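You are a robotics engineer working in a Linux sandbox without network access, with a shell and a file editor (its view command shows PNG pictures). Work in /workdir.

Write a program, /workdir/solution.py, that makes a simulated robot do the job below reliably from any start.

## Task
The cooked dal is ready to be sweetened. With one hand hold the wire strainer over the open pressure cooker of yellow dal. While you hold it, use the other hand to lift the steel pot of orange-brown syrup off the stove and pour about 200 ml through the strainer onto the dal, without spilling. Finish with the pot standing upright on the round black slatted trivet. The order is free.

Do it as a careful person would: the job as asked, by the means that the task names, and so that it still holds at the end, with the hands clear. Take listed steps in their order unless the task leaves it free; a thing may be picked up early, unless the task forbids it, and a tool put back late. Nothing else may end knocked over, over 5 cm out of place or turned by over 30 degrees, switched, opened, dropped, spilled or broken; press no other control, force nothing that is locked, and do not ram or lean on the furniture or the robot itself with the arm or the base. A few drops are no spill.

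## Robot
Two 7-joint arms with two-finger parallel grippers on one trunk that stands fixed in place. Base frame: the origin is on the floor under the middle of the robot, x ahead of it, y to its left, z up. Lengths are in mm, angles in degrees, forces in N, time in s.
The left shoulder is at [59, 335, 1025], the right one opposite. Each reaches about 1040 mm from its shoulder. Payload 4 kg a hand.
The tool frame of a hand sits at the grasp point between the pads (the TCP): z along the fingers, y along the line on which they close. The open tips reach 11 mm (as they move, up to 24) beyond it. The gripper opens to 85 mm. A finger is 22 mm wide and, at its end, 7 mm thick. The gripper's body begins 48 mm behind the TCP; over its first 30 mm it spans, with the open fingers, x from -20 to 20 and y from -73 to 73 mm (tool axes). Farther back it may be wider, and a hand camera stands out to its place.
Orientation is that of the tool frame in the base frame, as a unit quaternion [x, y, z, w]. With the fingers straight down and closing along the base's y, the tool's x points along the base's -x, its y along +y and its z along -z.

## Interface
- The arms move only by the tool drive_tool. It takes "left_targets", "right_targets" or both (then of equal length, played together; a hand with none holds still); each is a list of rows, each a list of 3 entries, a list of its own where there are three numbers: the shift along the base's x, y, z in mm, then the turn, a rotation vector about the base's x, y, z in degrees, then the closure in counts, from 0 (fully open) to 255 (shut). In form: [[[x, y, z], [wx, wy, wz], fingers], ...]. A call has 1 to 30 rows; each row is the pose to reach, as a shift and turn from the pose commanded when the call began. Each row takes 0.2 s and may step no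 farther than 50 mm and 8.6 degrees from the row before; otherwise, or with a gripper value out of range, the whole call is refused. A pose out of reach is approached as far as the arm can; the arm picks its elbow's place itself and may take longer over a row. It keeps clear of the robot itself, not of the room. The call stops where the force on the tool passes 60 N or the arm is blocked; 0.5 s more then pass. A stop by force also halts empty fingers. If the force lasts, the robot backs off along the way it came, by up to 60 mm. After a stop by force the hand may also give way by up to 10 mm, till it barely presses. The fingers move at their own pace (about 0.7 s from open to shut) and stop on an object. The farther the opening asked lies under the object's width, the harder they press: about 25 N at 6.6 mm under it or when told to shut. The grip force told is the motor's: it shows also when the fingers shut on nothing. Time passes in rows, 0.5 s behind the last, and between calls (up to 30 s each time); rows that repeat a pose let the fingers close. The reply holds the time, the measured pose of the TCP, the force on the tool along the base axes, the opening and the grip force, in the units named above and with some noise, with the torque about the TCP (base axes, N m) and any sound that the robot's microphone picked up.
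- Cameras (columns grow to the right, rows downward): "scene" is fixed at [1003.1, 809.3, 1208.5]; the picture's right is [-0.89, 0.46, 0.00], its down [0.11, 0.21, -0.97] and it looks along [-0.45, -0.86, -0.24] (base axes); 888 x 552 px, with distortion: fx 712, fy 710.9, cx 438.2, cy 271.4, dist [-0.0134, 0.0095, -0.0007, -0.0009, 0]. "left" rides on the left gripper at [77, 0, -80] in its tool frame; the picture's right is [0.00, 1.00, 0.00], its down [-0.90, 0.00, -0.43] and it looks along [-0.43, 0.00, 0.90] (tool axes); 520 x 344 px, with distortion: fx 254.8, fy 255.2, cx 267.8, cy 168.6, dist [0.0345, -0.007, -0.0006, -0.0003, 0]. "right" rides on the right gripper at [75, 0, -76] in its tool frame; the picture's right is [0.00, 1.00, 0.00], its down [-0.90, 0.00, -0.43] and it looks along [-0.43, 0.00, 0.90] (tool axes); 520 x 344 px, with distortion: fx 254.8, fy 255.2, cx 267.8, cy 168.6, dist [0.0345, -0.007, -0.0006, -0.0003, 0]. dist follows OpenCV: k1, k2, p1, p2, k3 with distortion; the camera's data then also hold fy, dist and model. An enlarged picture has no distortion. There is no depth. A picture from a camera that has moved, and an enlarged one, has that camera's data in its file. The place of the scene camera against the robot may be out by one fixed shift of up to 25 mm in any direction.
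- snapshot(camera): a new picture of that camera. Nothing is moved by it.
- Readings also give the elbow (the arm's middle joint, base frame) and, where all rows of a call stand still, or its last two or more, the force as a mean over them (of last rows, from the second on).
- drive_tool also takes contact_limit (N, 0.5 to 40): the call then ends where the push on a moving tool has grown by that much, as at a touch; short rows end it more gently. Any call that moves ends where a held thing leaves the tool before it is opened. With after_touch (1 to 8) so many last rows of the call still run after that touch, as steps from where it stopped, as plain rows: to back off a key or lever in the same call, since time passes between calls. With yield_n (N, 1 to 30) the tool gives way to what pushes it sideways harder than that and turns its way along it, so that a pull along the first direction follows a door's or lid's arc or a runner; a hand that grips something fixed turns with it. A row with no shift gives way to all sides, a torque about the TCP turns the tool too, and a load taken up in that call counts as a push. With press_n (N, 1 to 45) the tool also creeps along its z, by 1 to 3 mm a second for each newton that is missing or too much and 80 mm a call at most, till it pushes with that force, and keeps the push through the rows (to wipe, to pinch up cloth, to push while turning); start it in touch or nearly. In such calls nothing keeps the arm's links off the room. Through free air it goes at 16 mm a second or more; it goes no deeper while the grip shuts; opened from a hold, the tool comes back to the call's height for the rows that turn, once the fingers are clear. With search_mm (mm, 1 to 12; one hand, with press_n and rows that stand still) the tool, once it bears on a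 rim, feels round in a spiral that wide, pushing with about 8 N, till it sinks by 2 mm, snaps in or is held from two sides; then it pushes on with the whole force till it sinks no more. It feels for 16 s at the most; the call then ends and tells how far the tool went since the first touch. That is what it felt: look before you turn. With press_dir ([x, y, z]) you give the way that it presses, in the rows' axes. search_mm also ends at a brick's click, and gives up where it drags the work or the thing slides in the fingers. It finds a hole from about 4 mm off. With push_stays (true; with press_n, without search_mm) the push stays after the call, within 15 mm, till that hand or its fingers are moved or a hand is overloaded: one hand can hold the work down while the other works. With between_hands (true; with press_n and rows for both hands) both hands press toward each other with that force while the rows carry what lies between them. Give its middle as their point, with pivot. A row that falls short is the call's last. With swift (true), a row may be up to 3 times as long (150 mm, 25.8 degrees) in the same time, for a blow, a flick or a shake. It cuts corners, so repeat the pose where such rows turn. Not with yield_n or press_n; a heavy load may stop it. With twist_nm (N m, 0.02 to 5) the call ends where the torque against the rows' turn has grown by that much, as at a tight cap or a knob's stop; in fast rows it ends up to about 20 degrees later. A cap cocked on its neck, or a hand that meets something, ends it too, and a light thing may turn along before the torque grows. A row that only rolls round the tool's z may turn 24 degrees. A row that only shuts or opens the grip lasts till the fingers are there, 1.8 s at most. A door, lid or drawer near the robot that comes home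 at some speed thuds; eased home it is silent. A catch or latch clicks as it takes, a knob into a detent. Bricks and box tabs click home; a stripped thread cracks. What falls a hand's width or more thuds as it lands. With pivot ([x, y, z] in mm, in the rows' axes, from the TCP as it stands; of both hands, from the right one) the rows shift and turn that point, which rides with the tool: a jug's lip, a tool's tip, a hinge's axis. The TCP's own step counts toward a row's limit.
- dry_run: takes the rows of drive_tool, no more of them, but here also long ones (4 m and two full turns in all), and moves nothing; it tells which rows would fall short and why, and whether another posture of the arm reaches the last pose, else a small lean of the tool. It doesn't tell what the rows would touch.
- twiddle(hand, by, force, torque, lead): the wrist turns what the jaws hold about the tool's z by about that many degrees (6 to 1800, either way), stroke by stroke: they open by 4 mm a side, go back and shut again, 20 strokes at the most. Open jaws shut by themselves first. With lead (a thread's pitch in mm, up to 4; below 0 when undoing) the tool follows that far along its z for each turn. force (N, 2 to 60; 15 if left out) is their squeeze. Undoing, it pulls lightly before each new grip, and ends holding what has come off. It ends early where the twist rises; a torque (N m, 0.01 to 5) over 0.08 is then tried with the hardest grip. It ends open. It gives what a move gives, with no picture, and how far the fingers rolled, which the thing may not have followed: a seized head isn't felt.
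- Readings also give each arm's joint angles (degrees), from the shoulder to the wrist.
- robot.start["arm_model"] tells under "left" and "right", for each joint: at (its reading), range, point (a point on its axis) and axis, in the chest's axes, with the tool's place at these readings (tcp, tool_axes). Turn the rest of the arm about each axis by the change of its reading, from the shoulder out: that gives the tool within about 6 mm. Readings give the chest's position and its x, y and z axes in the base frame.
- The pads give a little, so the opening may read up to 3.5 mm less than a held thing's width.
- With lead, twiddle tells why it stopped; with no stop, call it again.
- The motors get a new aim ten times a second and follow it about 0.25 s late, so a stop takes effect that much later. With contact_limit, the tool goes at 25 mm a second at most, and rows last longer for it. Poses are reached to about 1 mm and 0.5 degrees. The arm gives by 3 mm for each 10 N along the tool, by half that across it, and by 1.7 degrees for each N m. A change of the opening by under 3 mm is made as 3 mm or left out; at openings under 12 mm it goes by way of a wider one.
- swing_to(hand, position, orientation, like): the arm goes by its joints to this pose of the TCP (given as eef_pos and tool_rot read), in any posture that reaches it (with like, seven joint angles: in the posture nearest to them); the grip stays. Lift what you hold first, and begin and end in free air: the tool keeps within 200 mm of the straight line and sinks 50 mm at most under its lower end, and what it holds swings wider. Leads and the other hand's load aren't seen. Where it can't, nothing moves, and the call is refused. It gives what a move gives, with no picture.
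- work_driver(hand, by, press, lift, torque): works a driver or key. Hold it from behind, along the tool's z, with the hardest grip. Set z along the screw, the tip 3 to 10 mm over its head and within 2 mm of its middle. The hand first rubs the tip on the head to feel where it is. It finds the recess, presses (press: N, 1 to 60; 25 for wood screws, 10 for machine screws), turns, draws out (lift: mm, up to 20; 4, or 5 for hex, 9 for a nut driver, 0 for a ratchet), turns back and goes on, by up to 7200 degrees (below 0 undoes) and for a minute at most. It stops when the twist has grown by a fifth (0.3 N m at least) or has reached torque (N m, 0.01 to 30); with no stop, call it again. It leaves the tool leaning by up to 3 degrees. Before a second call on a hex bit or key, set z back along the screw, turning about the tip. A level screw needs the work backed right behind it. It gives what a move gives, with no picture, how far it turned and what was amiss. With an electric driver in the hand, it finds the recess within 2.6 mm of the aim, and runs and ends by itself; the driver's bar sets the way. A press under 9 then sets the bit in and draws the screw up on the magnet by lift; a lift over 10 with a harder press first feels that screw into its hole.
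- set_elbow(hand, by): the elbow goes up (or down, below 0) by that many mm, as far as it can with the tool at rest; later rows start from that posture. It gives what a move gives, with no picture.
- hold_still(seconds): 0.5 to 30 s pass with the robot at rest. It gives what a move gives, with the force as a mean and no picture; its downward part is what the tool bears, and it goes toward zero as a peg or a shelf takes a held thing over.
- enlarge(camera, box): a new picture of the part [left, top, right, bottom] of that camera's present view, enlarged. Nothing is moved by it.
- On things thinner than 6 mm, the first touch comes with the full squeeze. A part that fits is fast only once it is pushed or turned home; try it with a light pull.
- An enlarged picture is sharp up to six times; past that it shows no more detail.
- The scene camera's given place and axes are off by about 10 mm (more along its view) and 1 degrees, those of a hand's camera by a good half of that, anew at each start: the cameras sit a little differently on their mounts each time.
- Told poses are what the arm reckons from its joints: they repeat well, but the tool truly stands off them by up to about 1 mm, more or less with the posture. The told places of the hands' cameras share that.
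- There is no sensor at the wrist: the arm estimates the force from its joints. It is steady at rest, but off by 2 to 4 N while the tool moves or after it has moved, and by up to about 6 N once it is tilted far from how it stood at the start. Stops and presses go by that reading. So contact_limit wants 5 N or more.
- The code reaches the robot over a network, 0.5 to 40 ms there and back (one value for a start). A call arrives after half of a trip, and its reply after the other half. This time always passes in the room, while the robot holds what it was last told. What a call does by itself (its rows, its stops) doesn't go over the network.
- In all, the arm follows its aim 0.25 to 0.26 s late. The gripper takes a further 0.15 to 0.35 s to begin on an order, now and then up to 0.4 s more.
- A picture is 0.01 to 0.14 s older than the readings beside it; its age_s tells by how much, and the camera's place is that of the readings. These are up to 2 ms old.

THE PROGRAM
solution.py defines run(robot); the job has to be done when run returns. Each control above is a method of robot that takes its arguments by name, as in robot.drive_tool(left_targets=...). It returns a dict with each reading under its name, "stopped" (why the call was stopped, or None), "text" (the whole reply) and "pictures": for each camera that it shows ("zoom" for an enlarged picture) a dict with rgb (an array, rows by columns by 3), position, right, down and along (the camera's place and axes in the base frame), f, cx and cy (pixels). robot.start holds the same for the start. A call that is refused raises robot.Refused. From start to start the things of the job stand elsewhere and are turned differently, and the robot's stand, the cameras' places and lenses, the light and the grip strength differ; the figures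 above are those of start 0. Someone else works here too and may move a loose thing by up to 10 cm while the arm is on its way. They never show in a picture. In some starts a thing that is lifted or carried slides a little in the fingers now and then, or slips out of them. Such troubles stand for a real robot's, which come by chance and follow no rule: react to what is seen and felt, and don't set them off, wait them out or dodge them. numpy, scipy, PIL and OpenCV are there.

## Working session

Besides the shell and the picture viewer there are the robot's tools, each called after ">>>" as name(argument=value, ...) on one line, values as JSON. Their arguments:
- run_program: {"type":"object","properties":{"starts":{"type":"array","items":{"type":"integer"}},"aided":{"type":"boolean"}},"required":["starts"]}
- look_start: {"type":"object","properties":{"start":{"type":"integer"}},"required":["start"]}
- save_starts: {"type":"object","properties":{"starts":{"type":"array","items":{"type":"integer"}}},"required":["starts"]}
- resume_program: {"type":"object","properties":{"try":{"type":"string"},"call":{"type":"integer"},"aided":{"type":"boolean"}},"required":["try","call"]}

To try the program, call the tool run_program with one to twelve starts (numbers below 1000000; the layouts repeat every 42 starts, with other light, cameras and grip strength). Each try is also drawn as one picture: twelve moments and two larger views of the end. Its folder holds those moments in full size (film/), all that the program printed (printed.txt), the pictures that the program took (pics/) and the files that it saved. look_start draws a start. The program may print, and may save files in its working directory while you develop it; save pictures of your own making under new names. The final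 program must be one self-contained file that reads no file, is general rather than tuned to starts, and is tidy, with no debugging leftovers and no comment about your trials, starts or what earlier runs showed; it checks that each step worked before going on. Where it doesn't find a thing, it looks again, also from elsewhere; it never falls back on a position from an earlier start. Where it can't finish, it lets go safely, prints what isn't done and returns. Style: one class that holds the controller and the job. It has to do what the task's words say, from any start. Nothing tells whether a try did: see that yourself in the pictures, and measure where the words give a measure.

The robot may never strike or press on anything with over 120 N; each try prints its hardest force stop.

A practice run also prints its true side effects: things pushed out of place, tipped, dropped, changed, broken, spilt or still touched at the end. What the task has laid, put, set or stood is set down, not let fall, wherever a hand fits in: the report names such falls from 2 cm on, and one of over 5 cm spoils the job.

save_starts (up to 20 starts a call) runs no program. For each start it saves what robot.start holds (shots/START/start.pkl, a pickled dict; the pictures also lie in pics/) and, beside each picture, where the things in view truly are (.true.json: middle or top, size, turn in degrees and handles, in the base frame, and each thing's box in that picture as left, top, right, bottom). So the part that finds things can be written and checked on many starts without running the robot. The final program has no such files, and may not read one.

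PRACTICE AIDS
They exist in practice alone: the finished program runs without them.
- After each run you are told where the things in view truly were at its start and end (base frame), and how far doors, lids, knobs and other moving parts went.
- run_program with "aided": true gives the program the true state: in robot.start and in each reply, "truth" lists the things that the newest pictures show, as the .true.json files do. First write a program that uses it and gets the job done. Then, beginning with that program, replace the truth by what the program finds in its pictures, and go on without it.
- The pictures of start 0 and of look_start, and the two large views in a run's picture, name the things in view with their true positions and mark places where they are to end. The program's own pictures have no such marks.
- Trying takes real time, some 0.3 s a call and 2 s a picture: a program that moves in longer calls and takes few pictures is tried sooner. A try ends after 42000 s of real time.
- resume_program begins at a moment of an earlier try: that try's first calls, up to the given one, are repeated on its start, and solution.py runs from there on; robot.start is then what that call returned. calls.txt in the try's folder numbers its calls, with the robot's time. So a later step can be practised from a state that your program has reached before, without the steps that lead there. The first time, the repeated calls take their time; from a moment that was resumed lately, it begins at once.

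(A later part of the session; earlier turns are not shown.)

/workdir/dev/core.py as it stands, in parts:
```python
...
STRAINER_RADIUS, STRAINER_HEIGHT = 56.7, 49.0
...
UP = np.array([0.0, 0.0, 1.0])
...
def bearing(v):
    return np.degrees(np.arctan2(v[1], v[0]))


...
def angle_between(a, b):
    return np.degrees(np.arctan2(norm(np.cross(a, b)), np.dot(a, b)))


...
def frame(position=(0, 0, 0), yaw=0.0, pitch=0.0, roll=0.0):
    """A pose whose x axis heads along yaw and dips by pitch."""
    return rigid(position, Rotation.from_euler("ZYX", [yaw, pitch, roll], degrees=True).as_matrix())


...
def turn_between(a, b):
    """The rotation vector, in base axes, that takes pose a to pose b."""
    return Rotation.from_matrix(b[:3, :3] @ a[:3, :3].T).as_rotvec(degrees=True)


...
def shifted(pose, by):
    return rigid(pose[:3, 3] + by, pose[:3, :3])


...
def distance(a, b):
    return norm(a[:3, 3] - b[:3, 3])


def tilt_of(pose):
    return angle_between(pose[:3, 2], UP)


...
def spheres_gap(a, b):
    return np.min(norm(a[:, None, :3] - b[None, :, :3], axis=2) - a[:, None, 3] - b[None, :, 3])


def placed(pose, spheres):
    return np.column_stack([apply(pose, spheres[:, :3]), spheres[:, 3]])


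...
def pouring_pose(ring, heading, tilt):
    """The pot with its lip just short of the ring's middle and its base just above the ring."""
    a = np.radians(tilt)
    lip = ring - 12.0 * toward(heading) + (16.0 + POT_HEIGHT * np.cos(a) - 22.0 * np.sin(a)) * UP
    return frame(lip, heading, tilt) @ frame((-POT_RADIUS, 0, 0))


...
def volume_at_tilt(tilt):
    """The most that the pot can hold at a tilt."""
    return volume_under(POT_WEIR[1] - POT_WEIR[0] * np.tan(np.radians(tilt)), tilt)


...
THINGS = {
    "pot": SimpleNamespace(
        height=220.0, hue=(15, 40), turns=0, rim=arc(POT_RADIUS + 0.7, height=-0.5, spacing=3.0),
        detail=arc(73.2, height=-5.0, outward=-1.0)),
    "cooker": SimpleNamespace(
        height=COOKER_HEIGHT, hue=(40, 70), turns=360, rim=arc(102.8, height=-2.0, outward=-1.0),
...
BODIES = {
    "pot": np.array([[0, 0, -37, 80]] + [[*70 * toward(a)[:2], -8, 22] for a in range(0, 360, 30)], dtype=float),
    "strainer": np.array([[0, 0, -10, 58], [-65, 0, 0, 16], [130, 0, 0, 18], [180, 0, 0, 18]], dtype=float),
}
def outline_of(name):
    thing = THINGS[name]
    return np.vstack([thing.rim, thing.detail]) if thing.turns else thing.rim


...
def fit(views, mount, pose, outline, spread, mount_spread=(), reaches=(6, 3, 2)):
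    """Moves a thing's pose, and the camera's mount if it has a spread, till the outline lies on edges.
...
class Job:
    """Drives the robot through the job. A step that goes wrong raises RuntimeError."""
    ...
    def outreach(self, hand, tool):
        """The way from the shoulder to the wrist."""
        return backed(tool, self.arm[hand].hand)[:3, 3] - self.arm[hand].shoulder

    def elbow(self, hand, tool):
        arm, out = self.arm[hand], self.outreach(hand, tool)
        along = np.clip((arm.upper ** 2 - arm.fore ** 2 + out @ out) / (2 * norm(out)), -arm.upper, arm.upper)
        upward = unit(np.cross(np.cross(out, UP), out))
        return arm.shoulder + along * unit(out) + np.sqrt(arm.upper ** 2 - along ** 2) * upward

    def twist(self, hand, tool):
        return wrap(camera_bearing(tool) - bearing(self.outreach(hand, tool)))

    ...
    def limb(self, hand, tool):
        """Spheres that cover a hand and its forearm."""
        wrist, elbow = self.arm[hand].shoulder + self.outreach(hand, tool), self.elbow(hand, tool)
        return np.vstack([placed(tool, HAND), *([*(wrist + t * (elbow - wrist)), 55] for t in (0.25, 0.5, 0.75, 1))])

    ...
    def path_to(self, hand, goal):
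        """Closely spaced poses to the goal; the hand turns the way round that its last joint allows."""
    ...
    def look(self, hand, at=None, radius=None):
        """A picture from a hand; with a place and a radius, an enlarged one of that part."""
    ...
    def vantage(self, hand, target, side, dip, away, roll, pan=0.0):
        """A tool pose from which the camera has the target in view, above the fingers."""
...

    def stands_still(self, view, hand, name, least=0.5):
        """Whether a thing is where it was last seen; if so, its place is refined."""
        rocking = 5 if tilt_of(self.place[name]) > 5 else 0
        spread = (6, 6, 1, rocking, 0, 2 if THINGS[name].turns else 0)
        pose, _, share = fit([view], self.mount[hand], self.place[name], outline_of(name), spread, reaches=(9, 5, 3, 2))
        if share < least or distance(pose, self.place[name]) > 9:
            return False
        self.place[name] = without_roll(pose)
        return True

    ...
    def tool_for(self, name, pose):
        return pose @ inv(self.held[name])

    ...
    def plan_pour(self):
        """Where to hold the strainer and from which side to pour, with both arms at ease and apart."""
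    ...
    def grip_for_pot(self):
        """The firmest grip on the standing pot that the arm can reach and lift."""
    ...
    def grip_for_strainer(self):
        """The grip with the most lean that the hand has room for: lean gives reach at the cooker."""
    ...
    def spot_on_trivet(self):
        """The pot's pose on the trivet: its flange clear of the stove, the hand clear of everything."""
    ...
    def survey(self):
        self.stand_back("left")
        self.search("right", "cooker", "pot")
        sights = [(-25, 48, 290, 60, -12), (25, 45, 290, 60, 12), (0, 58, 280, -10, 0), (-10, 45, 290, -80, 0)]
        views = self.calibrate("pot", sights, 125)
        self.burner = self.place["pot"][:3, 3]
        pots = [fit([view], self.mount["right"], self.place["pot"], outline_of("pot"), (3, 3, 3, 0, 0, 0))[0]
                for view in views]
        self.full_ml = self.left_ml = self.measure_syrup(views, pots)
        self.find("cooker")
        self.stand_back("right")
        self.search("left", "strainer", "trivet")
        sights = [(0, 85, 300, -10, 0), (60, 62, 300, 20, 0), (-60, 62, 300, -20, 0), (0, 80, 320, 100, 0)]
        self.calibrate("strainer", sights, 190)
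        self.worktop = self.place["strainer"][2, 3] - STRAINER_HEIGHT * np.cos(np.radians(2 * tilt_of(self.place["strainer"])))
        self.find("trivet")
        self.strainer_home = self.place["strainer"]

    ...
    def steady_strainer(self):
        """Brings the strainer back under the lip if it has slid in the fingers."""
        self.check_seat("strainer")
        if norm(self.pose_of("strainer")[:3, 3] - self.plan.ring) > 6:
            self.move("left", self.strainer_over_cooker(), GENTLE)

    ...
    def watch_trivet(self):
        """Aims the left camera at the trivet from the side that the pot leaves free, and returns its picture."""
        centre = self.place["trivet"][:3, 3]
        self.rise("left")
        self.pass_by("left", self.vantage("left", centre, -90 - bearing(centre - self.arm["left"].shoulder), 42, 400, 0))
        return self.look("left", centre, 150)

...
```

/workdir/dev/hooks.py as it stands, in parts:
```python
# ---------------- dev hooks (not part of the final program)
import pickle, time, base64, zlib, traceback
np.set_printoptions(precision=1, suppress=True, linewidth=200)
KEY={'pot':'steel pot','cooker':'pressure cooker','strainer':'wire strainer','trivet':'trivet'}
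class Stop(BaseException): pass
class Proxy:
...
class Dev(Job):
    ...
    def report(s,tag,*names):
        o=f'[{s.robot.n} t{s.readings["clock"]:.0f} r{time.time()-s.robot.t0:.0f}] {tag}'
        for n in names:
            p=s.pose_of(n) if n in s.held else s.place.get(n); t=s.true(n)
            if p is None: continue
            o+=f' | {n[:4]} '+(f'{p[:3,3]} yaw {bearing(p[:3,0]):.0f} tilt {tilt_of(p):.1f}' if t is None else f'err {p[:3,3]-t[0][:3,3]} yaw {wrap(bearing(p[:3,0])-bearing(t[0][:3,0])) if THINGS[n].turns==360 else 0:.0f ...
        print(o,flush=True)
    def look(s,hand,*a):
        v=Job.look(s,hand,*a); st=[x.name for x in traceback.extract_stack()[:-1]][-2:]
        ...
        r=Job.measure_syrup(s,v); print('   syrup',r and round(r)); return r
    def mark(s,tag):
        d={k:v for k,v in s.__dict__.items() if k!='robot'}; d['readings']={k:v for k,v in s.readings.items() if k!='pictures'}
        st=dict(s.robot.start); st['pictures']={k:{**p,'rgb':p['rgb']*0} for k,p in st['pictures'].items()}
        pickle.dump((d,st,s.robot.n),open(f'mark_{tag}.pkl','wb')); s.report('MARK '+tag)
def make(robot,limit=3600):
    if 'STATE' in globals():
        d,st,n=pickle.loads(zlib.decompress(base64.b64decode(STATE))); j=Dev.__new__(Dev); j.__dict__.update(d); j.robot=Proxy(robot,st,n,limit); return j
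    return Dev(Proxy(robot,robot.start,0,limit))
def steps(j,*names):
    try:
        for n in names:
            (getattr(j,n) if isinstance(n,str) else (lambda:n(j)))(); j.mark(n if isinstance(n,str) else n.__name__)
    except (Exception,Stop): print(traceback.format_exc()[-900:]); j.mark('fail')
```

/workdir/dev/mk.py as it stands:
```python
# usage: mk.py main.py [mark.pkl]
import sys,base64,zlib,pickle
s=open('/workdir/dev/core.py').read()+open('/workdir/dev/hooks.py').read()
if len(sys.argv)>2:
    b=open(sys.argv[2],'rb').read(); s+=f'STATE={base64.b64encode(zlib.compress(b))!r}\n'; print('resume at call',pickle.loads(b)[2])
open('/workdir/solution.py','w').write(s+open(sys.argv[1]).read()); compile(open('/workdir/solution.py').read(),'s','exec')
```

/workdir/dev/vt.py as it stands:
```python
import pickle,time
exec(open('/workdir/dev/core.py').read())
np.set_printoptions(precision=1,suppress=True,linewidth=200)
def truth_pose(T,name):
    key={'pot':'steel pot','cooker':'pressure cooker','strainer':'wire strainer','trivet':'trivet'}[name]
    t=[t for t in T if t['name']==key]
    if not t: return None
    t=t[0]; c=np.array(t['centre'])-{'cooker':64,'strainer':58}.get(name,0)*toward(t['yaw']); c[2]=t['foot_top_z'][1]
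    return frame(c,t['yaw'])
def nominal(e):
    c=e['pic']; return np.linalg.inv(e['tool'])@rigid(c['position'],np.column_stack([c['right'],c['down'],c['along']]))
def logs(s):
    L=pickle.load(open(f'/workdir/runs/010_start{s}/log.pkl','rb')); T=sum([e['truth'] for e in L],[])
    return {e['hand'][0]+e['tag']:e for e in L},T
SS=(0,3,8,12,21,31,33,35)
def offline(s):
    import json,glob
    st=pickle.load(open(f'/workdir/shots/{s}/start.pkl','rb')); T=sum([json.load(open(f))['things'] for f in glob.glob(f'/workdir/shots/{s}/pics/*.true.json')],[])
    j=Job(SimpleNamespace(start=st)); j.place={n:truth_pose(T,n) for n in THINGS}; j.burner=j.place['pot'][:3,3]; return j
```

```bash
cd /workdir; cat > dev/p2.py <<'E'
exec(open('/workdir/dev/vt.py').read())
def parts(j,h,tool):
    out=j.outreach(h,tool); return (round(norm(out)),round(norm(out[:2])),round(angle_between(j.arm[h].shoulder + out - j.elbow(h, tool), tool[:3, 2])),round(j.twist(h,tool)))
for s in (0,3,6,9,20,29,39):
    j=offline(s); j.full_ml=485
    tool,g=j.grip_for_strainer(); j.held['strainer']=inv(g); j.plan_pour(); p=j.plan
    tool,g=j.grip_for_pot(); j.held['pot']=inv(g); st=j.tool_for('pot',p.staging)
    sp=j.spot_on_trivet(); ab=j.tool_for('pot',shifted(sp,(p.staging[2,3]-sp[2,3])*UP))
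    j.readings=dict(j.readings); j.tool=lambda hand:st; j.readings['right_joint angles']=[0]*6+[j.arm['right'].sense*j.twist('right',st)]
    print(s,[parts(j,'right',q) for q in j.path_to('right',ab)[::8]],parts(j,'right',j.tool_for('pot',sp)))
    c=j.place['trivet'][:3,3]; R=np.vstack([j.limb("right",ab),placed(ab@j.held["pot"],BODIES["pot"])])
    for roll in (0,90,-90,180):
        o=''
        for b in (-120,-90,-60,-30):
            w=j.vantage("left", c, b - bearing(c - j.arm["left"].shoulder), 42, 400, roll); o+=f' | {b} {parts(j,"left",w)} gap {spheres_gap(j.limb("left",w),R):.0f}'
        print('    ',roll,o)
E
python3 dev/p2.py
```

```text
0 [(594, 546, 71, 39), (498, 440, 47, 15), (448, 382, 24, -17), (463, 399, 16, -52), (538, 485, 37, -81), (654, 611, 62, -103)] (616, 611, 48, -103)
     0  | -120 (581, 557, 76, -135) gap 61 | -90 (666, 657, 99, -120) gap 128 | -60 (495, 487, 78, -101) gap 143 | -30 (403, 389, 64, -73) gap 122
     90  | -120 (575, 504, 73, 147) gap 42 | -90 (629, 584, 88, 159) gap 78 | -60 (642, 613, 94, 173) gap 107 | -30 (419, 372, 60, -158) gap 101
     -90  | -120 (616, 586, 80, -41) gap 49 | -90 (614, 583, 84, -24) gap 110 | -60 (391, 341, 51, 7) gap 103 | -30 (445, 373, 27, 71) gap -17
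     180  | -120 (587, 512, 67, 64) gap 2 | -90 (670, 602, 92, 75) gap 60 | -60 (566, 485, 71, 101) gap 63 | -30 (442, 331, 42, 145) gap 43
3 [(620, 573, 85, 59), (499, 439, 65, 42), (407, 330, 45, 18), (367, 280, 20, -19), (399, 321, 18, -57), (490, 428, 37, -83)] (436, 428, 27, -83)
     0  | -120 (642, 629, 97, -133) gap 104 | -90 (609, 602, 98, -119) gap 160 | -60 (350, 338, 71, -100) gap 152 | -30 (484, 461, 72, -65) gap 98
     90  | -120 (623, 569, 90, 147) gap 59 | -90 (680, 650, 107, 158) gap 117 | -60 (508, 470, 80, 177) gap 117 | -30 (429, 388, 65, -154) gap 89
     -90  | -120 (688, 661, 105, -41) gap 124 | -90 (479, 439, 72, -20) gap 118 | -60 (454, 398, 66, 3) gap 113 | -30 (466, 423, 61, 135) gap -18
     180  | -120 (653, 582, 92, 61) gap 48 | -90 (613, 538, 87, 78) gap 81 | -60 (460, 354, 60, 110) gap 73 | -30 (483, 379, 49, 166) gap -19
6 [(494, 432, 55, 29), (429, 357, 37, 6), (413, 338, 19, -23), (451, 383, 17, -51), (532, 476, 32, -71), (640, 594, 51, -85)] (600, 594, 36, -85)
     0  | -120 (653, 631, 106, -154) gap 49 | -90 (683, 675, 119, -142) gap 141 | -60 (532, 524, 97, -131) gap 160 | -30 (351, 341, 82, -125) gap 173
     90  | -120 (647, 591, 102, 127) gap 4 | -90 (672, 634, 113, 137) gap 76 | -60 (620, 589, 107, 148) gap 121 | -30 (435, 390, 84, 162) gap 121
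     -90  | -120 (668, 636, 110, -64) gap 73 | -90 (598, 566, 100, -50) gap 122 | -60 (410, 362, 78, -37) gap 122 | -30 (452, 411, 93, -35) gap 243
     180  | -120 (656, 585, 103, 35) gap 17 | -90 (655, 586, 106, 49) gap 80 | -60 (519, 428, 85, 68) gap 80 | -30 (472, 372, 80, 87) gap 88
9 [(451, 383, 52, 27), (388, 306, 35, 4), (378, 293, 16, -27), (424, 351, 17, -54), (512, 453, 32, -72), (624, 577, 48, -83)] (582, 577, 33, -83)
     0  | -120 (654, 632, 106, -152) gap 56 | -90 (685, 678, 120, -140) gap 148 | -60 (514, 506, 95, -129) gap 160 | -30 (357, 348, 83, -124) gap 184
     90  | -120 (647, 591, 102, 128) gap 9 | -90 (673, 636, 114, 138) gap 81 | -60 (607, 576, 104, 150) gap 121 | -30 (419, 372, 82, 164) gap 121
     -90  | -120 (671, 640, 110, -63) gap 80 | -90 (584, 551, 97, -48) gap 122 | -60 (393, 343, 76, -35) gap 122 | -30 (461, 421, 94, -34) gap 256
     180  | -120 (658, 587, 103, 37) gap 22 | -90 (647, 577, 104, 51) gap 80 | -60 (509, 415, 83, 71) gap 80 | -30 (478, 379, 80, 90) gap 85
20 [(649, 604, 83, 51), (540, 484, 64, 37), (445, 376, 46, 18), (378, 294, 26, -9), (367, 280, 12, -44), (388, 306, 31, -79)] (316, 306, 29, -79)
     0  | -120 (668, 660, 103, -124) gap 136 | -90 (501, 492, 82, -107) gap 158 | -60 (399, 388, 71, -85) gap 159 | -30 (447, 430, 69, 70) gap 45
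     90  | -120 (637, 592, 92, 155) gap 87 | -90 (640, 610, 97, 168) gap 123 | -60 (418, 371, 65, -166) gap 123 | -30 (460, 401, 43, -107) gap 3
     -90  | -120 (611, 580, 87, -29) gap 124 | -90 (390, 339, 56, -1) gap 124 | -60 (470, 392, 41, 53) gap -5 | -30 (399, 351, 60, 155) gap 66
     180  | -120 (676, 609, 97, 70) gap 70 | -90 (558, 474, 73, 95) gap 79 | -60 (450, 340, 49, 135) gap 64 | -30 (464, 356, 46, -155) gap 28
29 [(477, 414, 57, 33), (395, 315, 33, 1), (368, 282, 12, -42), (412, 336, 35, -83), (506, 447, 58, -113), (626, 579, 82, -134)] (584, 579, 67, -134)
     0  | -120 (624, 609, 89, -128) gap 102 | -90 (628, 621, 96, -113) gap 160 | -60 (360, 348, 67, -90) gap 149 | -30 (448, 401, 37, -28) gap 13
     90  | -120 (603, 545, 82, 152) gap 73 | -90 (668, 635, 99, 163) gap 110 | -60 (528, 492, 77, -176) gap 119 | -30 (416, 369, 53, -141) gap 64
     -90  | -120 (674, 646, 96, -36) gap 108 | -90 (499, 461, 68, -13) gap 120 | -60 (436, 376, 52, 18) gap 89 | -30 (434, 385, 48, 128) gap -22
     180  | -120 (632, 561, 82, 68) gap 42 | -90 (643, 572, 88, 83) gap 80 | -60 (489, 391, 57, 117) gap 60 | -30 (459, 350, 40, 173) gap -62
39 [(606, 559, 72, 39), (527, 472, 53, 20), (499, 440, 35, -3), (529, 474, 24, -27), (609, 562, 29, -45), (723, 684, 55, -59)] (688, 684, 32, -59)
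     0  | -120 (566, 527, 72, -147) gap 31 | -90 (628, 614, 91, -130) gap 99 | -60 (627, 620, 97, -116) gap 158 | -30 (363, 351, 69, -94) gap 158
     90  | -120 (568, 487, 70, 137) gap 22 | -90 (609, 552, 84, 150) gap 64 | -60 (670, 638, 102, 161) gap 108 | -30 (526, 490, 79, -179) gap 123
     -90  | -120 (579, 543, 72, -54) gap 27 | -90 (677, 649, 98, -38) gap 109 | -60 (497, 459, 70, -16) gap 124 | -30 (441, 382, 57, 12) gap 101
     180  | -120 (556, 481, 61, 52) gap -6 | -90 (638, 566, 85, 65) gap 39 | -60 (637, 565, 88, 81) gap 79 | -30 (482, 382, 59, 114) gap 79
```

```bash
cd /workdir; python3 - <<'E'
s=open('dev/core.py').read()
s=s.replace(''' - STRAINER_HEIGHT * np.cos(np.radians(2 * tilt_of(self.place["strainer"])))''',' - STRAINER_HEIGHT')
s=s.replace('centre, -90 - bearing(centre','centre, -60 - bearing(centre')
open('dev/core.py','w').write(s)
h=open('dev/hooks.py').read()
a=h.index('    def stands_still'); b=h.index('    def mark')
h=h[:a]+'''    def stands_still(s,view,hand,name,*a):
        sh=fit([view], s.mount[hand], s.place[name], outline_of(name), (6,6,1,0,0,2 if THINGS[name].turns else 0), reaches=(9,5,3,2))[2]
        r=Job.stands_still(s,view,hand,name,*a); s.report(f'still {r} {sh:.2f}',name); return r
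    def check_seat(s,name):
        old=s.held[name]; v=Job.check_seat(s,name); d=inv(old)@s.held[name]
        s.report(f'seat {norm(d[:3,3]):.1f}mm {turn_between(np.eye(4),d)[:2]} w{s.readings[s.HAND_OF[name]+"_gripper_width"]} g{s.readings[s.HAND_OF[name]+"_grasp_force"]:.0f}',name); return v
    def calibrate(s,name,*a):
        v=Job.calibrate(s,name,*a); s.report('cal',name); return v
    def find(s,name): Job.find(s,name); s.report('find',name)
    def measure_syrup(s,v,p):
        r=Job.measure_syrup(s,v,p); s.report(f'syrup {r:.0f} at {tilt_of(p[0]):.1f} hold {volume_at_tilt(tilt_of(p[0])):.0f} F{s.readings["right_force"][2]} {s.readings["left_force"][2]}'); return r
    def keep_trying(s,task,times):
        def t():
            try: task()
            except (RuntimeError,s.robot.Refused) as e:
                s.report('TROUBLE '+'>'.join(x.name for x in traceback.extract_tb(e.__traceback__)[2:])+' '+str(e)[:150]); print('Trouble: ',str(e)[:90],file=sys.stdout); raise
        return Job.keep_trying(s,t,times)
'''+h[b:]
h=h.replace('import pickle, time,','import sys, random, pickle, time,').replace("; print('Trouble: ',str(e)[:90],file=sys.stdout)","")
h=h.replace('''        print(o,flush=True)
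''','''        LOG.write(o+'\\n'); LOG.flush()
''').replace("class Stop(","LOG=open('log.txt','w')\nclass Stop(")
h+='''def marked(cls,*names):
    for n in names:
        def f(s,*a,_f=getattr(cls,n),_n=n):
            r=_f(s,*a); s.mark(f'{s.robot.n:03d}_{_n}'); return r
        f.__name__=n; setattr(cls,n,f)
marked(Dev,'survey','take_strainer','take_pot','line_up','pour','return_strainer','set_pot_down')
'''
open('dev/hooks.py','w').write(h)
E
cat > dev/r4.py <<'E'
def dry(s):
    s.steady_strainer(); s.check_seat('pot'); base=s.tool('right')
    rows=[s.tool_for('pot',pouring_pose(s.plan.ring,s.plan.heading,t)) for t in range(4,49,4)]
    r=s.robot.dry_run(right_targets=[[(p-base)[:3,3].tolist(),turn_between(base,p).tolist(),255] for p in rows]); s.report('dry '+r['text'][:150].replace('\n',' '))
    s.stands_still(s.look('left'),'left','cooker')
    s.left_ml=s.full_ml-200
Dev.pour=dry
_take=Dev.take_strainer
def take2(s):
    _take(s)
    if distance(s.place['strainer'],s.strainer_home)>20:
        if random.Random().random()<0.5: s.strainer_home=frame(s.place['strainer'][:3,3],bearing(s.place['strainer'][:3,0])); print('home = moved place')
        else: print('home = first place')
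Dev.take_strainer=take2
def run(robot):
    j=make(robot,1800); steps(j,'run')
E
python3 dev/mk.py dev/r4.py
```

```text
(no output)
```

>>> run_program(starts=[0,2,3,6,20,27,34,39], aided=true)

```text
start 0: the program ran to its end; ended at 152 s after 83 calls; force stops 0; side effects: strainer was pushed out of place; syrup pot is still touched; strainer is still touched; picture: runs/014_start0/film.png
truly, at the start (base frame, mm): wire strainer middle [507.0, 272.0, 824.0], turned -95.0 degrees; steel pot middle [919.0, 50.0, 982.0], turned -90.0 degrees; pressure cooker middle [585.0, -170.0, 858.0], turned 97.0 degrees; trivet middle [695.0, 188.0, 808.0], turned -85.0 degrees
truly, at the end (base frame, mm): wire strainer middle [582.0, -59.0, 959.0], turned 100.0 degrees; steel pot middle [596.0, -452.0, 1019.0], turned -67.0 degrees; pressure cooker middle [585.0, -170.0, 858.0], turned 97.0 degrees; trivet middle [695.0, 188.0, 808.0], turned -85.0 degrees; small frying pan middle [775.0, -743.0, 835.0], turned -86.0 degrees; burner head middle [919.0, 50.0, 918.0], turned -90.0 degrees; pan support middle [920.0, 47.0, 924.0], turned -90.0 degrees; burner head middle [919.0, -400.0, 918.0], turned -90.0 degrees; pan support middle [919.0, -400.0, 924.0], turned -90.0 degrees; sponge middle [910.0, -585.0, 816.0]
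truly, parts that move: left burner knob turns from 0 (shut) to 170 (open) degrees: 0 at the start, 0 to 0 on the way, 0 at the end; rear burner knob turns from 0 (shut) to 170 (open) degrees: 0 at the start, 0 to 0 on the way, 0 at the end; right burner knob turns from 0 (shut) to 170 (open) degrees: 0 at the start, 0 to 0 on the way, 0 at the end; tongs arm turns from 0 (shut) to 32 (open) degrees: 9 at the start, 9 to 9 on the way, 9 at the end
Trouble: the strainer slipped out of the fingers.
home = moved place
Trouble: the right arm was stopped in row 9 (right hand): the arm was blocked; the commanded pose is now the measured one.
Trouble: the right arm was stopped in row 4 (right hand): the arm was blocked; the commanded pose is now the measured one.
Trouble: the right arm was stopped in row 4 (right hand): the arm was blocked; the commanded pose is now the measured one.
Trouble: the right arm was stopped in row 4 (right hand): the arm was blocked; the commanded pose is now the measured one.
Trouble: the right arm was stopped in row 4 (right hand): the arm was blocked; the commanded pose is now the measured one.
Trouble: the right arm was stopped in row 4 (right hand): the arm was blocked; the commanded pose is now the measured one.
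582, in stand_back
    self.pass_by(hand, self.tool_for("pot", self.plan.staging), CARRY)
    ~~~~~~~~~~~~^^^^^^^^^^^^^^^^^^^^^^^^^^^^^^^^^^^^^^^^^^^^^^^^^^^^^^
  File "solution.py", line 538, in pass_by
    self.move(hand, self.within_reach(hand, goal, 200.0, 712.0), pace, slack)
    ~~~~~~~~~^^^^^^^^^^^^^^^^^^^^^^^^^^^^^^^^^^^^^^^^^^^^^^^^^^^^^^^^^^^^^^^^
  File "solution.py", line 530, in move
    self.drive(hand, paced(self.path_to(hand, goal), pace))
    ~~~~~~~~~~^^^^^^^^^^^^^^^^^^^^^^^^^^^^^^^^^^^^^^^^^^^^^
  File "solution.py", line 519, in drive
    self.readings = self.robot.drive_tool(**{f"{hand}_targets": rows}, **limit)
                    ~~~~~~~~~~~~~~~~~~~~~^^^^^^^^^^^^^^^^^^^^^^^^^^^^^^^^^^^^^^
  File "solution.py", line 1033, in call
    if time.time()-s.t0>s.limit: raise Stop('watchdog')
                                 ^^^^^^^^^^^^^^^^^^^^^^
<run_path>.Stop: watchdog

start 2: the program ran to its end; ended at 158 s after 81 calls; force stops 0; side effects: syrup pot tipped; picture: runs/014_start2/film.png
truly, at the start (base frame, mm): wire strainer middle [460.0, 82.0, 824.0], turned -90.0 degrees; steel pot middle [869.0, 0.0, 982.0], turned -90.0 degrees; pressure cooker middle [550.0, -214.0, 858.0], turned -90.0 degrees; trivet middle [636.0, 253.0, 808.0], turned -14.0 degrees
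truly, at the end (base frame, mm): wire strainer middle [460.0, 84.0, 824.0], turned -90.0 degrees; steel pot middle [582.0, -179.0, 895.0], turned -46.0 degrees; pressure cooker middle [589.0, -208.0, 858.0], turned -76.0 degrees; trivet middle [636.0, 253.0, 808.0], turned -14.0 degrees; left burner knob middle [720.0, -60.0, 855.0], turned to 0.0 degrees (shut 0.0, open 170.0); serving spoon middle [551.0, 647.0, 810.0], turned -91.0 degrees; rear burner knob middle [720.0, -225.0, 855.0], turned to 0.0 degrees (shut 0.0, open 170.0); burner head middle [869.0, 0.0, 918.0], turned -90.0 degrees; pan support middle [870.0, -4.0, 924.0], turned -90.0 degrees; small steel bowl middle [860.0, 505.0, 819.0], turned -90.0 degrees; steel plate middle [770.0, 735.0, 810.0], turned -90.0 degrees; pot tongs middle [814.0, 267.0, 805.0], turned -82.0 degrees; burner head middle [975.0, -225.0, 918.0], turned -90.0 degrees; pan support middle [975.0, -226.0, 924.0], turned -90.0 degrees; tongs arm middle [833.0, 255.0, 807.0], turned to 9.0 degrees (shut 0.0, open 32.0)
truly, parts that move: rear burner knob turns from 0 (shut) to 170 (open) degrees: 0 at the start, 0 to 0 on the way, 0 at the end; right burner knob turns from 0 (shut) to 170 (open) degrees: 0 at the start, 0 to 0 on the way, 0 at the end; left burner knob turns from 0 (shut) to 170 (open) degrees: 0 at the start, 0 to 0 on the way, 0 at the end; tongs arm turns from 0 (shut) to 32 (open) degrees: 9 at the start, 9 to 9 on the way, 9 at the end
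Trouble: the pot slipped out of the fingers.
on.py", line 543, in lift_to
    self.pass_by(hand, shifted(self.tool(hand), lift * UP), pace)
    ~~~~~~~~~~~~^^^^^^^^^^^^^^^^^^^^^^^^^^^^^^^^^^^^^^^^^^^^^^^^^
  File "solution.py", line 538, in pass_by
    self.move(hand, self.within_reach(hand, goal, 200.0, 712.0), pace, slack)
    ~~~~~~~~~^^^^^^^^^^^^^^^^^^^^^^^^^^^^^^^^^^^^^^^^^^^^^^^^^^^^^^^^^^^^^^^^
  File "solution.py", line 530, in move
    self.drive(hand, paced(self.path_to(hand, goal), pace))
    ~~~~~~~~~~^^^^^^^^^^^^^^^^^^^^^^^^^^^^^^^^^^^^^^^^^^^^^
  File "solution.py", line 519, in drive
    self.readings = self.robot.drive_tool(**{f"{hand}_targets": rows}, **limit)
                    ~~~~~~~~~~~~~~~~~~~~~^^^^^^^^^^^^^^^^^^^^^^^^^^^^^^^^^^^^^^
  File "solution.py", line 1033, in call
    if time.time()-s.t0>s.limit: raise Stop('watchdog')
                                 ^^^^^^^^^^^^^^^^^^^^^^
<run_path>.Stop: watchdog

start 3: the program ran to its end; ended at 158 s after 95 calls; force stops 0; side effects: spilled 381 ml or g; syrup pot was dropped, not set down; something was spilt; picture: runs/014_start3/film.png
truly, at the start (base frame, mm): wire strainer middle [478.0, 280.0, 824.0], turned 4.0 degrees; steel pot middle [819.0, -50.0, 982.0], turned -90.0 degrees; pressure cooker middle [463.0, -452.0, 858.0], turned -92.0 degrees; trivet middle [588.0, 87.0, 808.0], turned -2.0 degrees; rear burner knob middle [670.0, -275.0, 855.0], turned to 0.0 degrees (shut 0.0, open 170.0); left burner knob middle [670.0, -110.0, 855.0], turned to 0.0 degrees (shut 0.0, open 170.0)
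truly, at the end (base frame, mm): wire strainer middle [476.0, 281.0, 824.0], turned 5.0 degrees; steel pot middle [511.0, -19.0, 845.0], turned -89.0 degrees; pressure cooker middle [463.0, -452.0, 858.0], turned -92.0 degrees; trivet middle [588.0, 87.0, 808.0], turned -2.0 degrees; left burner knob middle [670.0, -110.0, 855.0], turned to 0.0 degrees (shut 0.0, open 170.0); serving spoon middle [501.0, 597.0, 810.0], turned -91.0 degrees; burner head middle [819.0, -50.0, 918.0], turned -90.0 degrees; pan support middle [820.0, -53.0, 924.0], turned -90.0 degrees; rear burner knob middle [670.0, -275.0, 855.0], turned to 0.0 degrees (shut 0.0, open 170.0); pot tongs middle [764.0, 217.0, 805.0], turned -82.0 degrees
truly, parts that move: rear burner knob turns from 0 (shut) to 170 (open) degrees: 0 at the start, 0 to 0 on the way, 0 at the end; left burner knob turns from 0 (shut) to 170 (open) degrees: 0 at the start, 0 to 0 on the way, 0 at the end; right burner knob turns from 0 (shut) to 170 (open) degrees: 0 at the start, 0 to 0 on the way, 0 at the end; tongs arm turns from 0 (shut) to 32 (open) degrees: 9 at the start, 9 to 9 on the way, 9 at the end
Trouble: the left arm cannot get to [ 530.  286. 1089.].
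Trouble: the left arm cannot get to [ 529.  286. 1089.].
Trouble: the left arm cannot get to [ 530.  287. 1089.].
Trouble: the pot slipped out of the fingers.
rk(f'{s.robot.n:03d}_{_n}'); return r
  File "solution.py", line 880, in take_pot
    self.find("pot")
    ~~~~~~~~~^^^^^^^
  File "solution.py", line 1066, in find
    def find(s,name): Job.find(s,name); s.report('find',name)
                      ~~~~~~~~^^^^^^^^
  File "solution.py", line 656, in find
    pose = detect(self.look(hand), self.mount[hand], name, around, 200)
                  ~~~~~~~~~^^^^^^
  File "solution.py", line 1055, in look
    v=Job.look(s,hand,*a); st=[x.name for x in traceback.extract_stack()[:-1]][-2:]
  File "solution.py", line 604, in look
    return make_view(self.robot.snapshot(camera=hand)["pictures"][hand], self.tool(hand))
                     ~~~~~~~~~~~~~~~~~~~^^^^^^^^^^^^^
  File "solution.py", line 1033, in call
    if time.time()-s.t0>s.limit: raise Stop('watchdog')
                                 ^^^^^^^^^^^^^^^^^^^^^^
<run_path>.Stop: watchdog

start 6: the program ran to its end; ended at 222 s after 138 calls; force stops 0; side effects: spilled 406 ml or g; syrup pot was dropped, not set down; something was spilt; picture: runs/014_start6/film.png
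truly, at the start (base frame, mm): wire strainer middle [568.0, 183.0, 824.0], turned 13.0 degrees; steel pot middle [869.0, 50.0, 982.0], turned -90.0 degrees; pressure cooker middle [550.0, -164.0, 858.0], turned -90.0 degrees; trivet middle [503.0, 364.0, 808.0], turned -89.0 degrees; left burner knob middle [720.0, -10.0, 855.0], turned to 0.0 degrees (shut 0.0, open 170.0); rear burner knob middle [720.0, -175.0, 855.0], turned to 0.0 degrees (shut 0.0, open 170.0)
truly, at the end (base frame, mm): wire strainer middle [552.0, 100.0, 824.0], turned 53.0 degrees; steel pot middle [496.0, 227.0, 845.0], turned -90.0 degrees; pressure cooker middle [550.0, -164.0, 858.0], turned -90.0 degrees; trivet middle [503.0, 364.0, 808.0], turned -89.0 degrees; pot tongs middle [814.0, 317.0, 805.0], turned -82.0 degrees; burner head middle [869.0, 50.0, 918.0], turned -90.0 degrees; pan support middle [871.0, 47.0, 924.0], turned -90.0 degrees; tongs arm middle [833.0, 305.0, 807.0], turned to 9.0 degrees (shut 0.0, open 32.0); serving spoon middle [551.0, 697.0, 810.0], turned -91.0 degrees
truly, parts that move: left burner knob turns from 0 (shut) to 170 (open) degrees: 0 at the start, 0 to 0 on the way, 0 at the end; rear burner knob turns from 0 (shut) to 170 (open) degrees: 0 at the start, 0 to 0 on the way, 0 at the end; right burner knob turns from 0 (shut) to 170 (open) degrees: 0 at the start, 0 to 0 on the way, 0 at the end; tongs arm turns from 0 (shut) to 32 (open) degrees: 9 at the start, 9 to 9 on the way, 9 at the end
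Trouble: the pot slipped out of the fingers.
Trouble: the pot is no longer where it was.
Trouble: the pot is no longer where it was.
Trouble: the pot is no longer where it was.
Trouble: the pot is no longer where it was.
Trouble: the pot is no longer where it was.
Trouble: the pot is no longer where it was.
Trouble: the pot is no longer where it was.

start 20: the program ran to its end; ended at 158 s after 89 calls; force stops 0; side effects: none; picture: runs/014_start20/film.png
truly, at the start (base frame, mm): wire strainer middle [431.0, 247.0, 824.0], turned 86.0 degrees; steel pot middle [869.0, -50.0, 982.0], turned -90.0 degrees; pressure cooker middle [534.0, -442.0, 858.0], turned -122.0 degrees; trivet middle [535.0, -62.0, 808.0], turned -69.0 degrees; rear burner knob middle [720.0, -275.0, 855.0], turned to 0.0 degrees (shut 0.0, open 170.0); left burner knob middle [720.0, -110.0, 855.0], turned to 0.0 degrees (shut 0.0, open 170.0)
truly, at the end (base frame, mm): wire strainer middle [434.0, 246.0, 824.0], turned 89.0 degrees; steel pot middle [535.0, -60.0, 852.0], turned -79.0 degrees; pressure cooker middle [534.0, -442.0, 858.0], turned -122.0 degrees; trivet middle [535.0, -62.0, 808.0], turned -69.0 degrees; left burner knob middle [720.0, -110.0, 855.0], turned to 0.0 degrees (shut 0.0, open 170.0); pot tongs middle [814.0, 217.0, 805.0], turned -82.0 degrees; rear burner knob middle [720.0, -275.0, 855.0], turned to 0.0 degrees (shut 0.0, open 170.0); tongs arm middle [833.0, 205.0, 807.0], turned to 9.0 degrees (shut 0.0, open 32.0); burner head middle [869.0, -50.0, 918.0], turned -90.0 degrees; pan support middle [870.0, -52.0, 924.0], turned -90.0 degrees
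truly, parts that move: rear burner knob turns from 0 (shut) to 170 (open) degrees: 0 at the start, 0 to 0 on the way, 0 at the end; left burner knob turns from 0 (shut) to 170 (open) degrees: 0 at the start, 0 to 0 on the way, 0 at the end; tongs arm turns from 0 (shut) to 32 (open) degrees: 9 at the start, 9 to 9 on the way, 9 at the end; right burner knob turns from 0 (shut) to 170 (open) degrees: 0 at the start, 0 to 0 on the way, 0 at the end

start 27: the program ran to its end; ended at 169 s after 96 calls; force stops 0; side effects: strainer was pushed out of place; syrup pot is still touched; strainer is still touched; picture: runs/014_start27/film.png
truly, at the start (base frame, mm): wire strainer middle [510.0, 132.0, 824.0], turned -90.0 degrees; steel pot middle [919.0, 50.0, 982.0], turned -90.0 degrees; pressure cooker middle [600.0, -164.0, 858.0], turned -90.0 degrees; trivet middle [691.0, 182.0, 808.0], turned -58.0 degrees; left burner knob middle [770.0, -10.0, 855.0], turned to 0.0 degrees (shut 0.0, open 170.0); rear burner knob middle [770.0, -175.0, 855.0], turned to 0.0 degrees (shut 0.0, open 170.0)
truly, at the end (base frame, mm): wire strainer middle [580.0, 74.0, 969.0], turned 110.0 degrees; steel pot middle [892.0, 38.0, 985.0], turned -88.0 degrees; pressure cooker middle [600.0, -164.0, 858.0], turned -90.0 degrees; trivet middle [691.0, 182.0, 808.0], turned -58.0 degrees; burner head middle [919.0, 50.0, 918.0], turned -90.0 degrees; pan support middle [920.0, 46.0, 924.0], turned -90.0 degrees; left burner knob middle [770.0, -10.0, 855.0], turned to 0.0 degrees (shut 0.0, open 170.0); burner head middle [1025.0, -175.0, 918.0], turned -90.0 degrees; pan support middle [1025.0, -176.0, 924.0], turned -90.0 degrees; right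 burner knob middle [770.0, -340.0, 855.0], turned to 0.0 degrees (shut 0.0, open 170.0); burner head middle [919.0, -400.0, 918.0], turned -90.0 degrees; pan support middle [919.0, -400.0, 924.0], turned -90.0 degrees; pot tongs middle [864.0, 317.0, 805.0], turned -82.0 degrees; tongs arm middle [883.0, 305.0, 807.0], turned to 9.0 degrees (shut 0.0, open 32.0)
truly, parts that move: left burner knob turns from 0 (shut) to 170 (open) degrees: 0 at the start, 0 to 0 on the way, 0 at the end; rear burner knob turns from 0 (shut) to 170 (open) degrees: 0 at the start, 0 to 0 on the way, 0 at the end; right burner knob turns from 0 (shut) to 170 (open) degrees: 0 at the start, 0 to 0 on the way, 0 at the end; tongs arm turns from 0 (shut) to 32 (open) degrees: 9 at the start, 9 to 9 on the way, 9 at the end
Trouble: the strainer was not between the fingers.
Trouble: the strainer is no longer where it was.
Trouble: the strainer is no longer where it was.
Trouble: the strainer is no longer where it was.
home = first place
Trouble: the right arm was stopped in row 4 (right hand): the arm was blocked; the commanded pose is now the measured one.
Trouble: the right arm was stopped in row 4 (right hand): the arm was blocked; the commanded pose is now the measured one.
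Trouble: the right arm was stopped in row 4 (right hand): the arm was blocked; the commanded pose is now the measured one.
Trouble: the right arm was stopped in row 4 (right hand): the arm was blocked; the commanded pose is now the measured one.

start 34: the program ran to its end; ended at 121 s after 78 calls; force stops 0; side effects: strainer was pushed out of place; syrup pot is still touched; strainer is still touched; picture: runs/014_start34/film.png
truly, at the start (base frame, mm): wire strainer middle [484.0, 20.0, 824.0], turned 135.0 degrees; steel pot middle [869.0, 0.0, 982.0], turned -90.0 degrees; pressure cooker middle [560.0, -377.0, 858.0], turned -86.0 degrees; trivet middle [635.0, 302.0, 808.0], turned -155.0 degrees
truly, at the end (base frame, mm): wire strainer middle [547.0, -172.0, 967.0], turned 105.0 degrees; steel pot middle [596.0, -533.0, 1002.0], turned -57.0 degrees; pressure cooker middle [560.0, -377.0, 858.0], turned -86.0 degrees; trivet middle [635.0, 302.0, 808.0], turned -155.0 degrees; rear burner knob middle [720.0, -225.0, 855.0], turned to 0.0 degrees (shut 0.0, open 170.0); left burner knob middle [720.0, -60.0, 855.0], turned to 0.0 degrees (shut 0.0, open 170.0); small frying pan middle [725.0, -793.0, 835.0], turned -86.0 degrees; burner head middle [869.0, -450.0, 918.0], turned -90.0 degrees; pan support middle [869.0, -450.0, 924.0], turned -90.0 degrees; sponge middle [860.0, -635.0, 816.0]; burner head middle [869.0, 0.0, 918.0], turned -90.0 degrees; pan support middle [870.0, -3.0, 924.0], turned -90.0 degrees; burner head middle [975.0, -225.0, 918.0], turned -90.0 degrees; pan support middle [975.0, -226.0, 924.0], turned -90.0 degrees
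truly, parts that move: rear burner knob turns from 0 (shut) to 170 (open) degrees: 0 at the start, 0 to 0 on the way, 0 at the end; right burner knob turns from 0 (shut) to 170 (open) degrees: 0 at the start, 0 to 0 on the way, 0 at the end; left burner knob turns from 0 (shut) to 170 (open) degrees: 0 at the start, 0 to 0 on the way, 0 at the end; tongs arm turns from 0 (shut) to 32 (open) degrees: 9 at the start, 9 to 9 on the way, 9 at the end; right vessel cupboard door turns from 0 (shut) to 108 (open) degrees: 0 at the start, 0 to 0 on the way, 0 at the end
Trouble: the left arm cannot get to [541. -56. 998.].
Trouble: the left arm cannot get to [541. -56. 998.].
Trouble: the left arm cannot get to [ 541. -236.  998.].
Trouble: the left arm cannot get to [ 541. -236.  998.].
Trouble: the left arm cannot get to [ 541. -236.  998.].
Trouble: the left arm cannot get to [ 541. -236.  998.].
Trouble: the left arm cannot get to [ 541. -236.  998.].
Trouble: the left arm cannot get to [ 541. -236.  998.].

start 39: the program ran to its end; ended at 138 s after 77 calls; force stops 0; side effects: strainer was pushed out of place; syrup pot is still touched; strainer is still touched; picture: runs/014_start39/film.png
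truly, at the start (base frame, mm): wire strainer middle [510.0, 132.0, 824.0], turned -90.0 degrees; steel pot middle [919.0, 50.0, 982.0], turned -90.0 degrees; pressure cooker middle [604.0, -306.0, 858.0], turned -89.0 degrees; trivet middle [681.0, 381.0, 808.0], turned -21.0 degrees
truly, at the end (base frame, mm): wire strainer middle [592.0, -43.0, 970.0], turned 100.0 degrees; steel pot middle [874.0, 25.0, 988.0], turned -90.0 degrees; pressure cooker middle [604.0, -306.0, 858.0], turned -89.0 degrees; trivet middle [681.0, 381.0, 808.0], turned -21.0 degrees; burner head middle [919.0, 50.0, 918.0], turned -90.0 degrees; pan support middle [920.0, 48.0, 924.0], turned -89.0 degrees; left burner knob middle [770.0, -10.0, 855.0], turned to 0.0 degrees (shut 0.0, open 170.0); rear burner knob middle [770.0, -175.0, 855.0], turned to 0.0 degrees (shut 0.0, open 170.0); burner head middle [1025.0, -175.0, 918.0], turned -90.0 degrees; pan support middle [1025.0, -176.0, 924.0], turned -90.0 degrees; right burner knob middle [770.0, -340.0, 855.0], turned to 0.0 degrees (shut 0.0, open 170.0); pan support middle [919.0, -400.0, 924.0], turned -90.0 degrees; pot tongs middle [864.0, 317.0, 805.0], turned -82.0 degrees; tongs arm middle [883.0, 305.0, 807.0], turned to 9.0 degrees (shut 0.0, open 32.0)
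truly, parts that move: left burner knob turns from 0 (shut) to 170 (open) degrees: 0 at the start, 0 to 0 on the way, 0 at the end; rear burner knob turns from 0 (shut) to 170 (open) degrees: 0 at the start, 0 to 0 on the way, 0 at the end; right burner knob turns from 0 (shut) to 170 (open) degrees: 0 at the start, 0 to 0 on the way, 0 at the end; tongs arm turns from 0 (shut) to 32 (open) degrees: 9 at the start, 9 to 9 on the way, 9 at the end
Trouble: the strainer is no longer where it was.
home = first place
Trouble: the right arm was stopped in row 9 (right hand): the arm was blocked; the commanded pose is now the measured one.
Trouble: the right arm was stopped in row 4 (right hand): the arm was blocked; the commanded pose is now the measured one.
Trouble: the right arm was stopped in row 4 (right hand): the arm was blocked; the commanded pose is now the measured one.
Trouble: the right arm was stopped in row 4 (right hand): the arm was blocked; the commanded pose is now the measured one.
Trouble: the right arm was stopped in row 4 (right hand): the arm was blocked; the commanded pose is now the measured one.
Trouble: the right arm was stopped in row 4 (right hand): the arm was blocked; the commanded pose is now the measured one.
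Trouble: the right arm was stopped in row 4 (right hand): the arm was blocked; the commanded pose is now the measured one.
```

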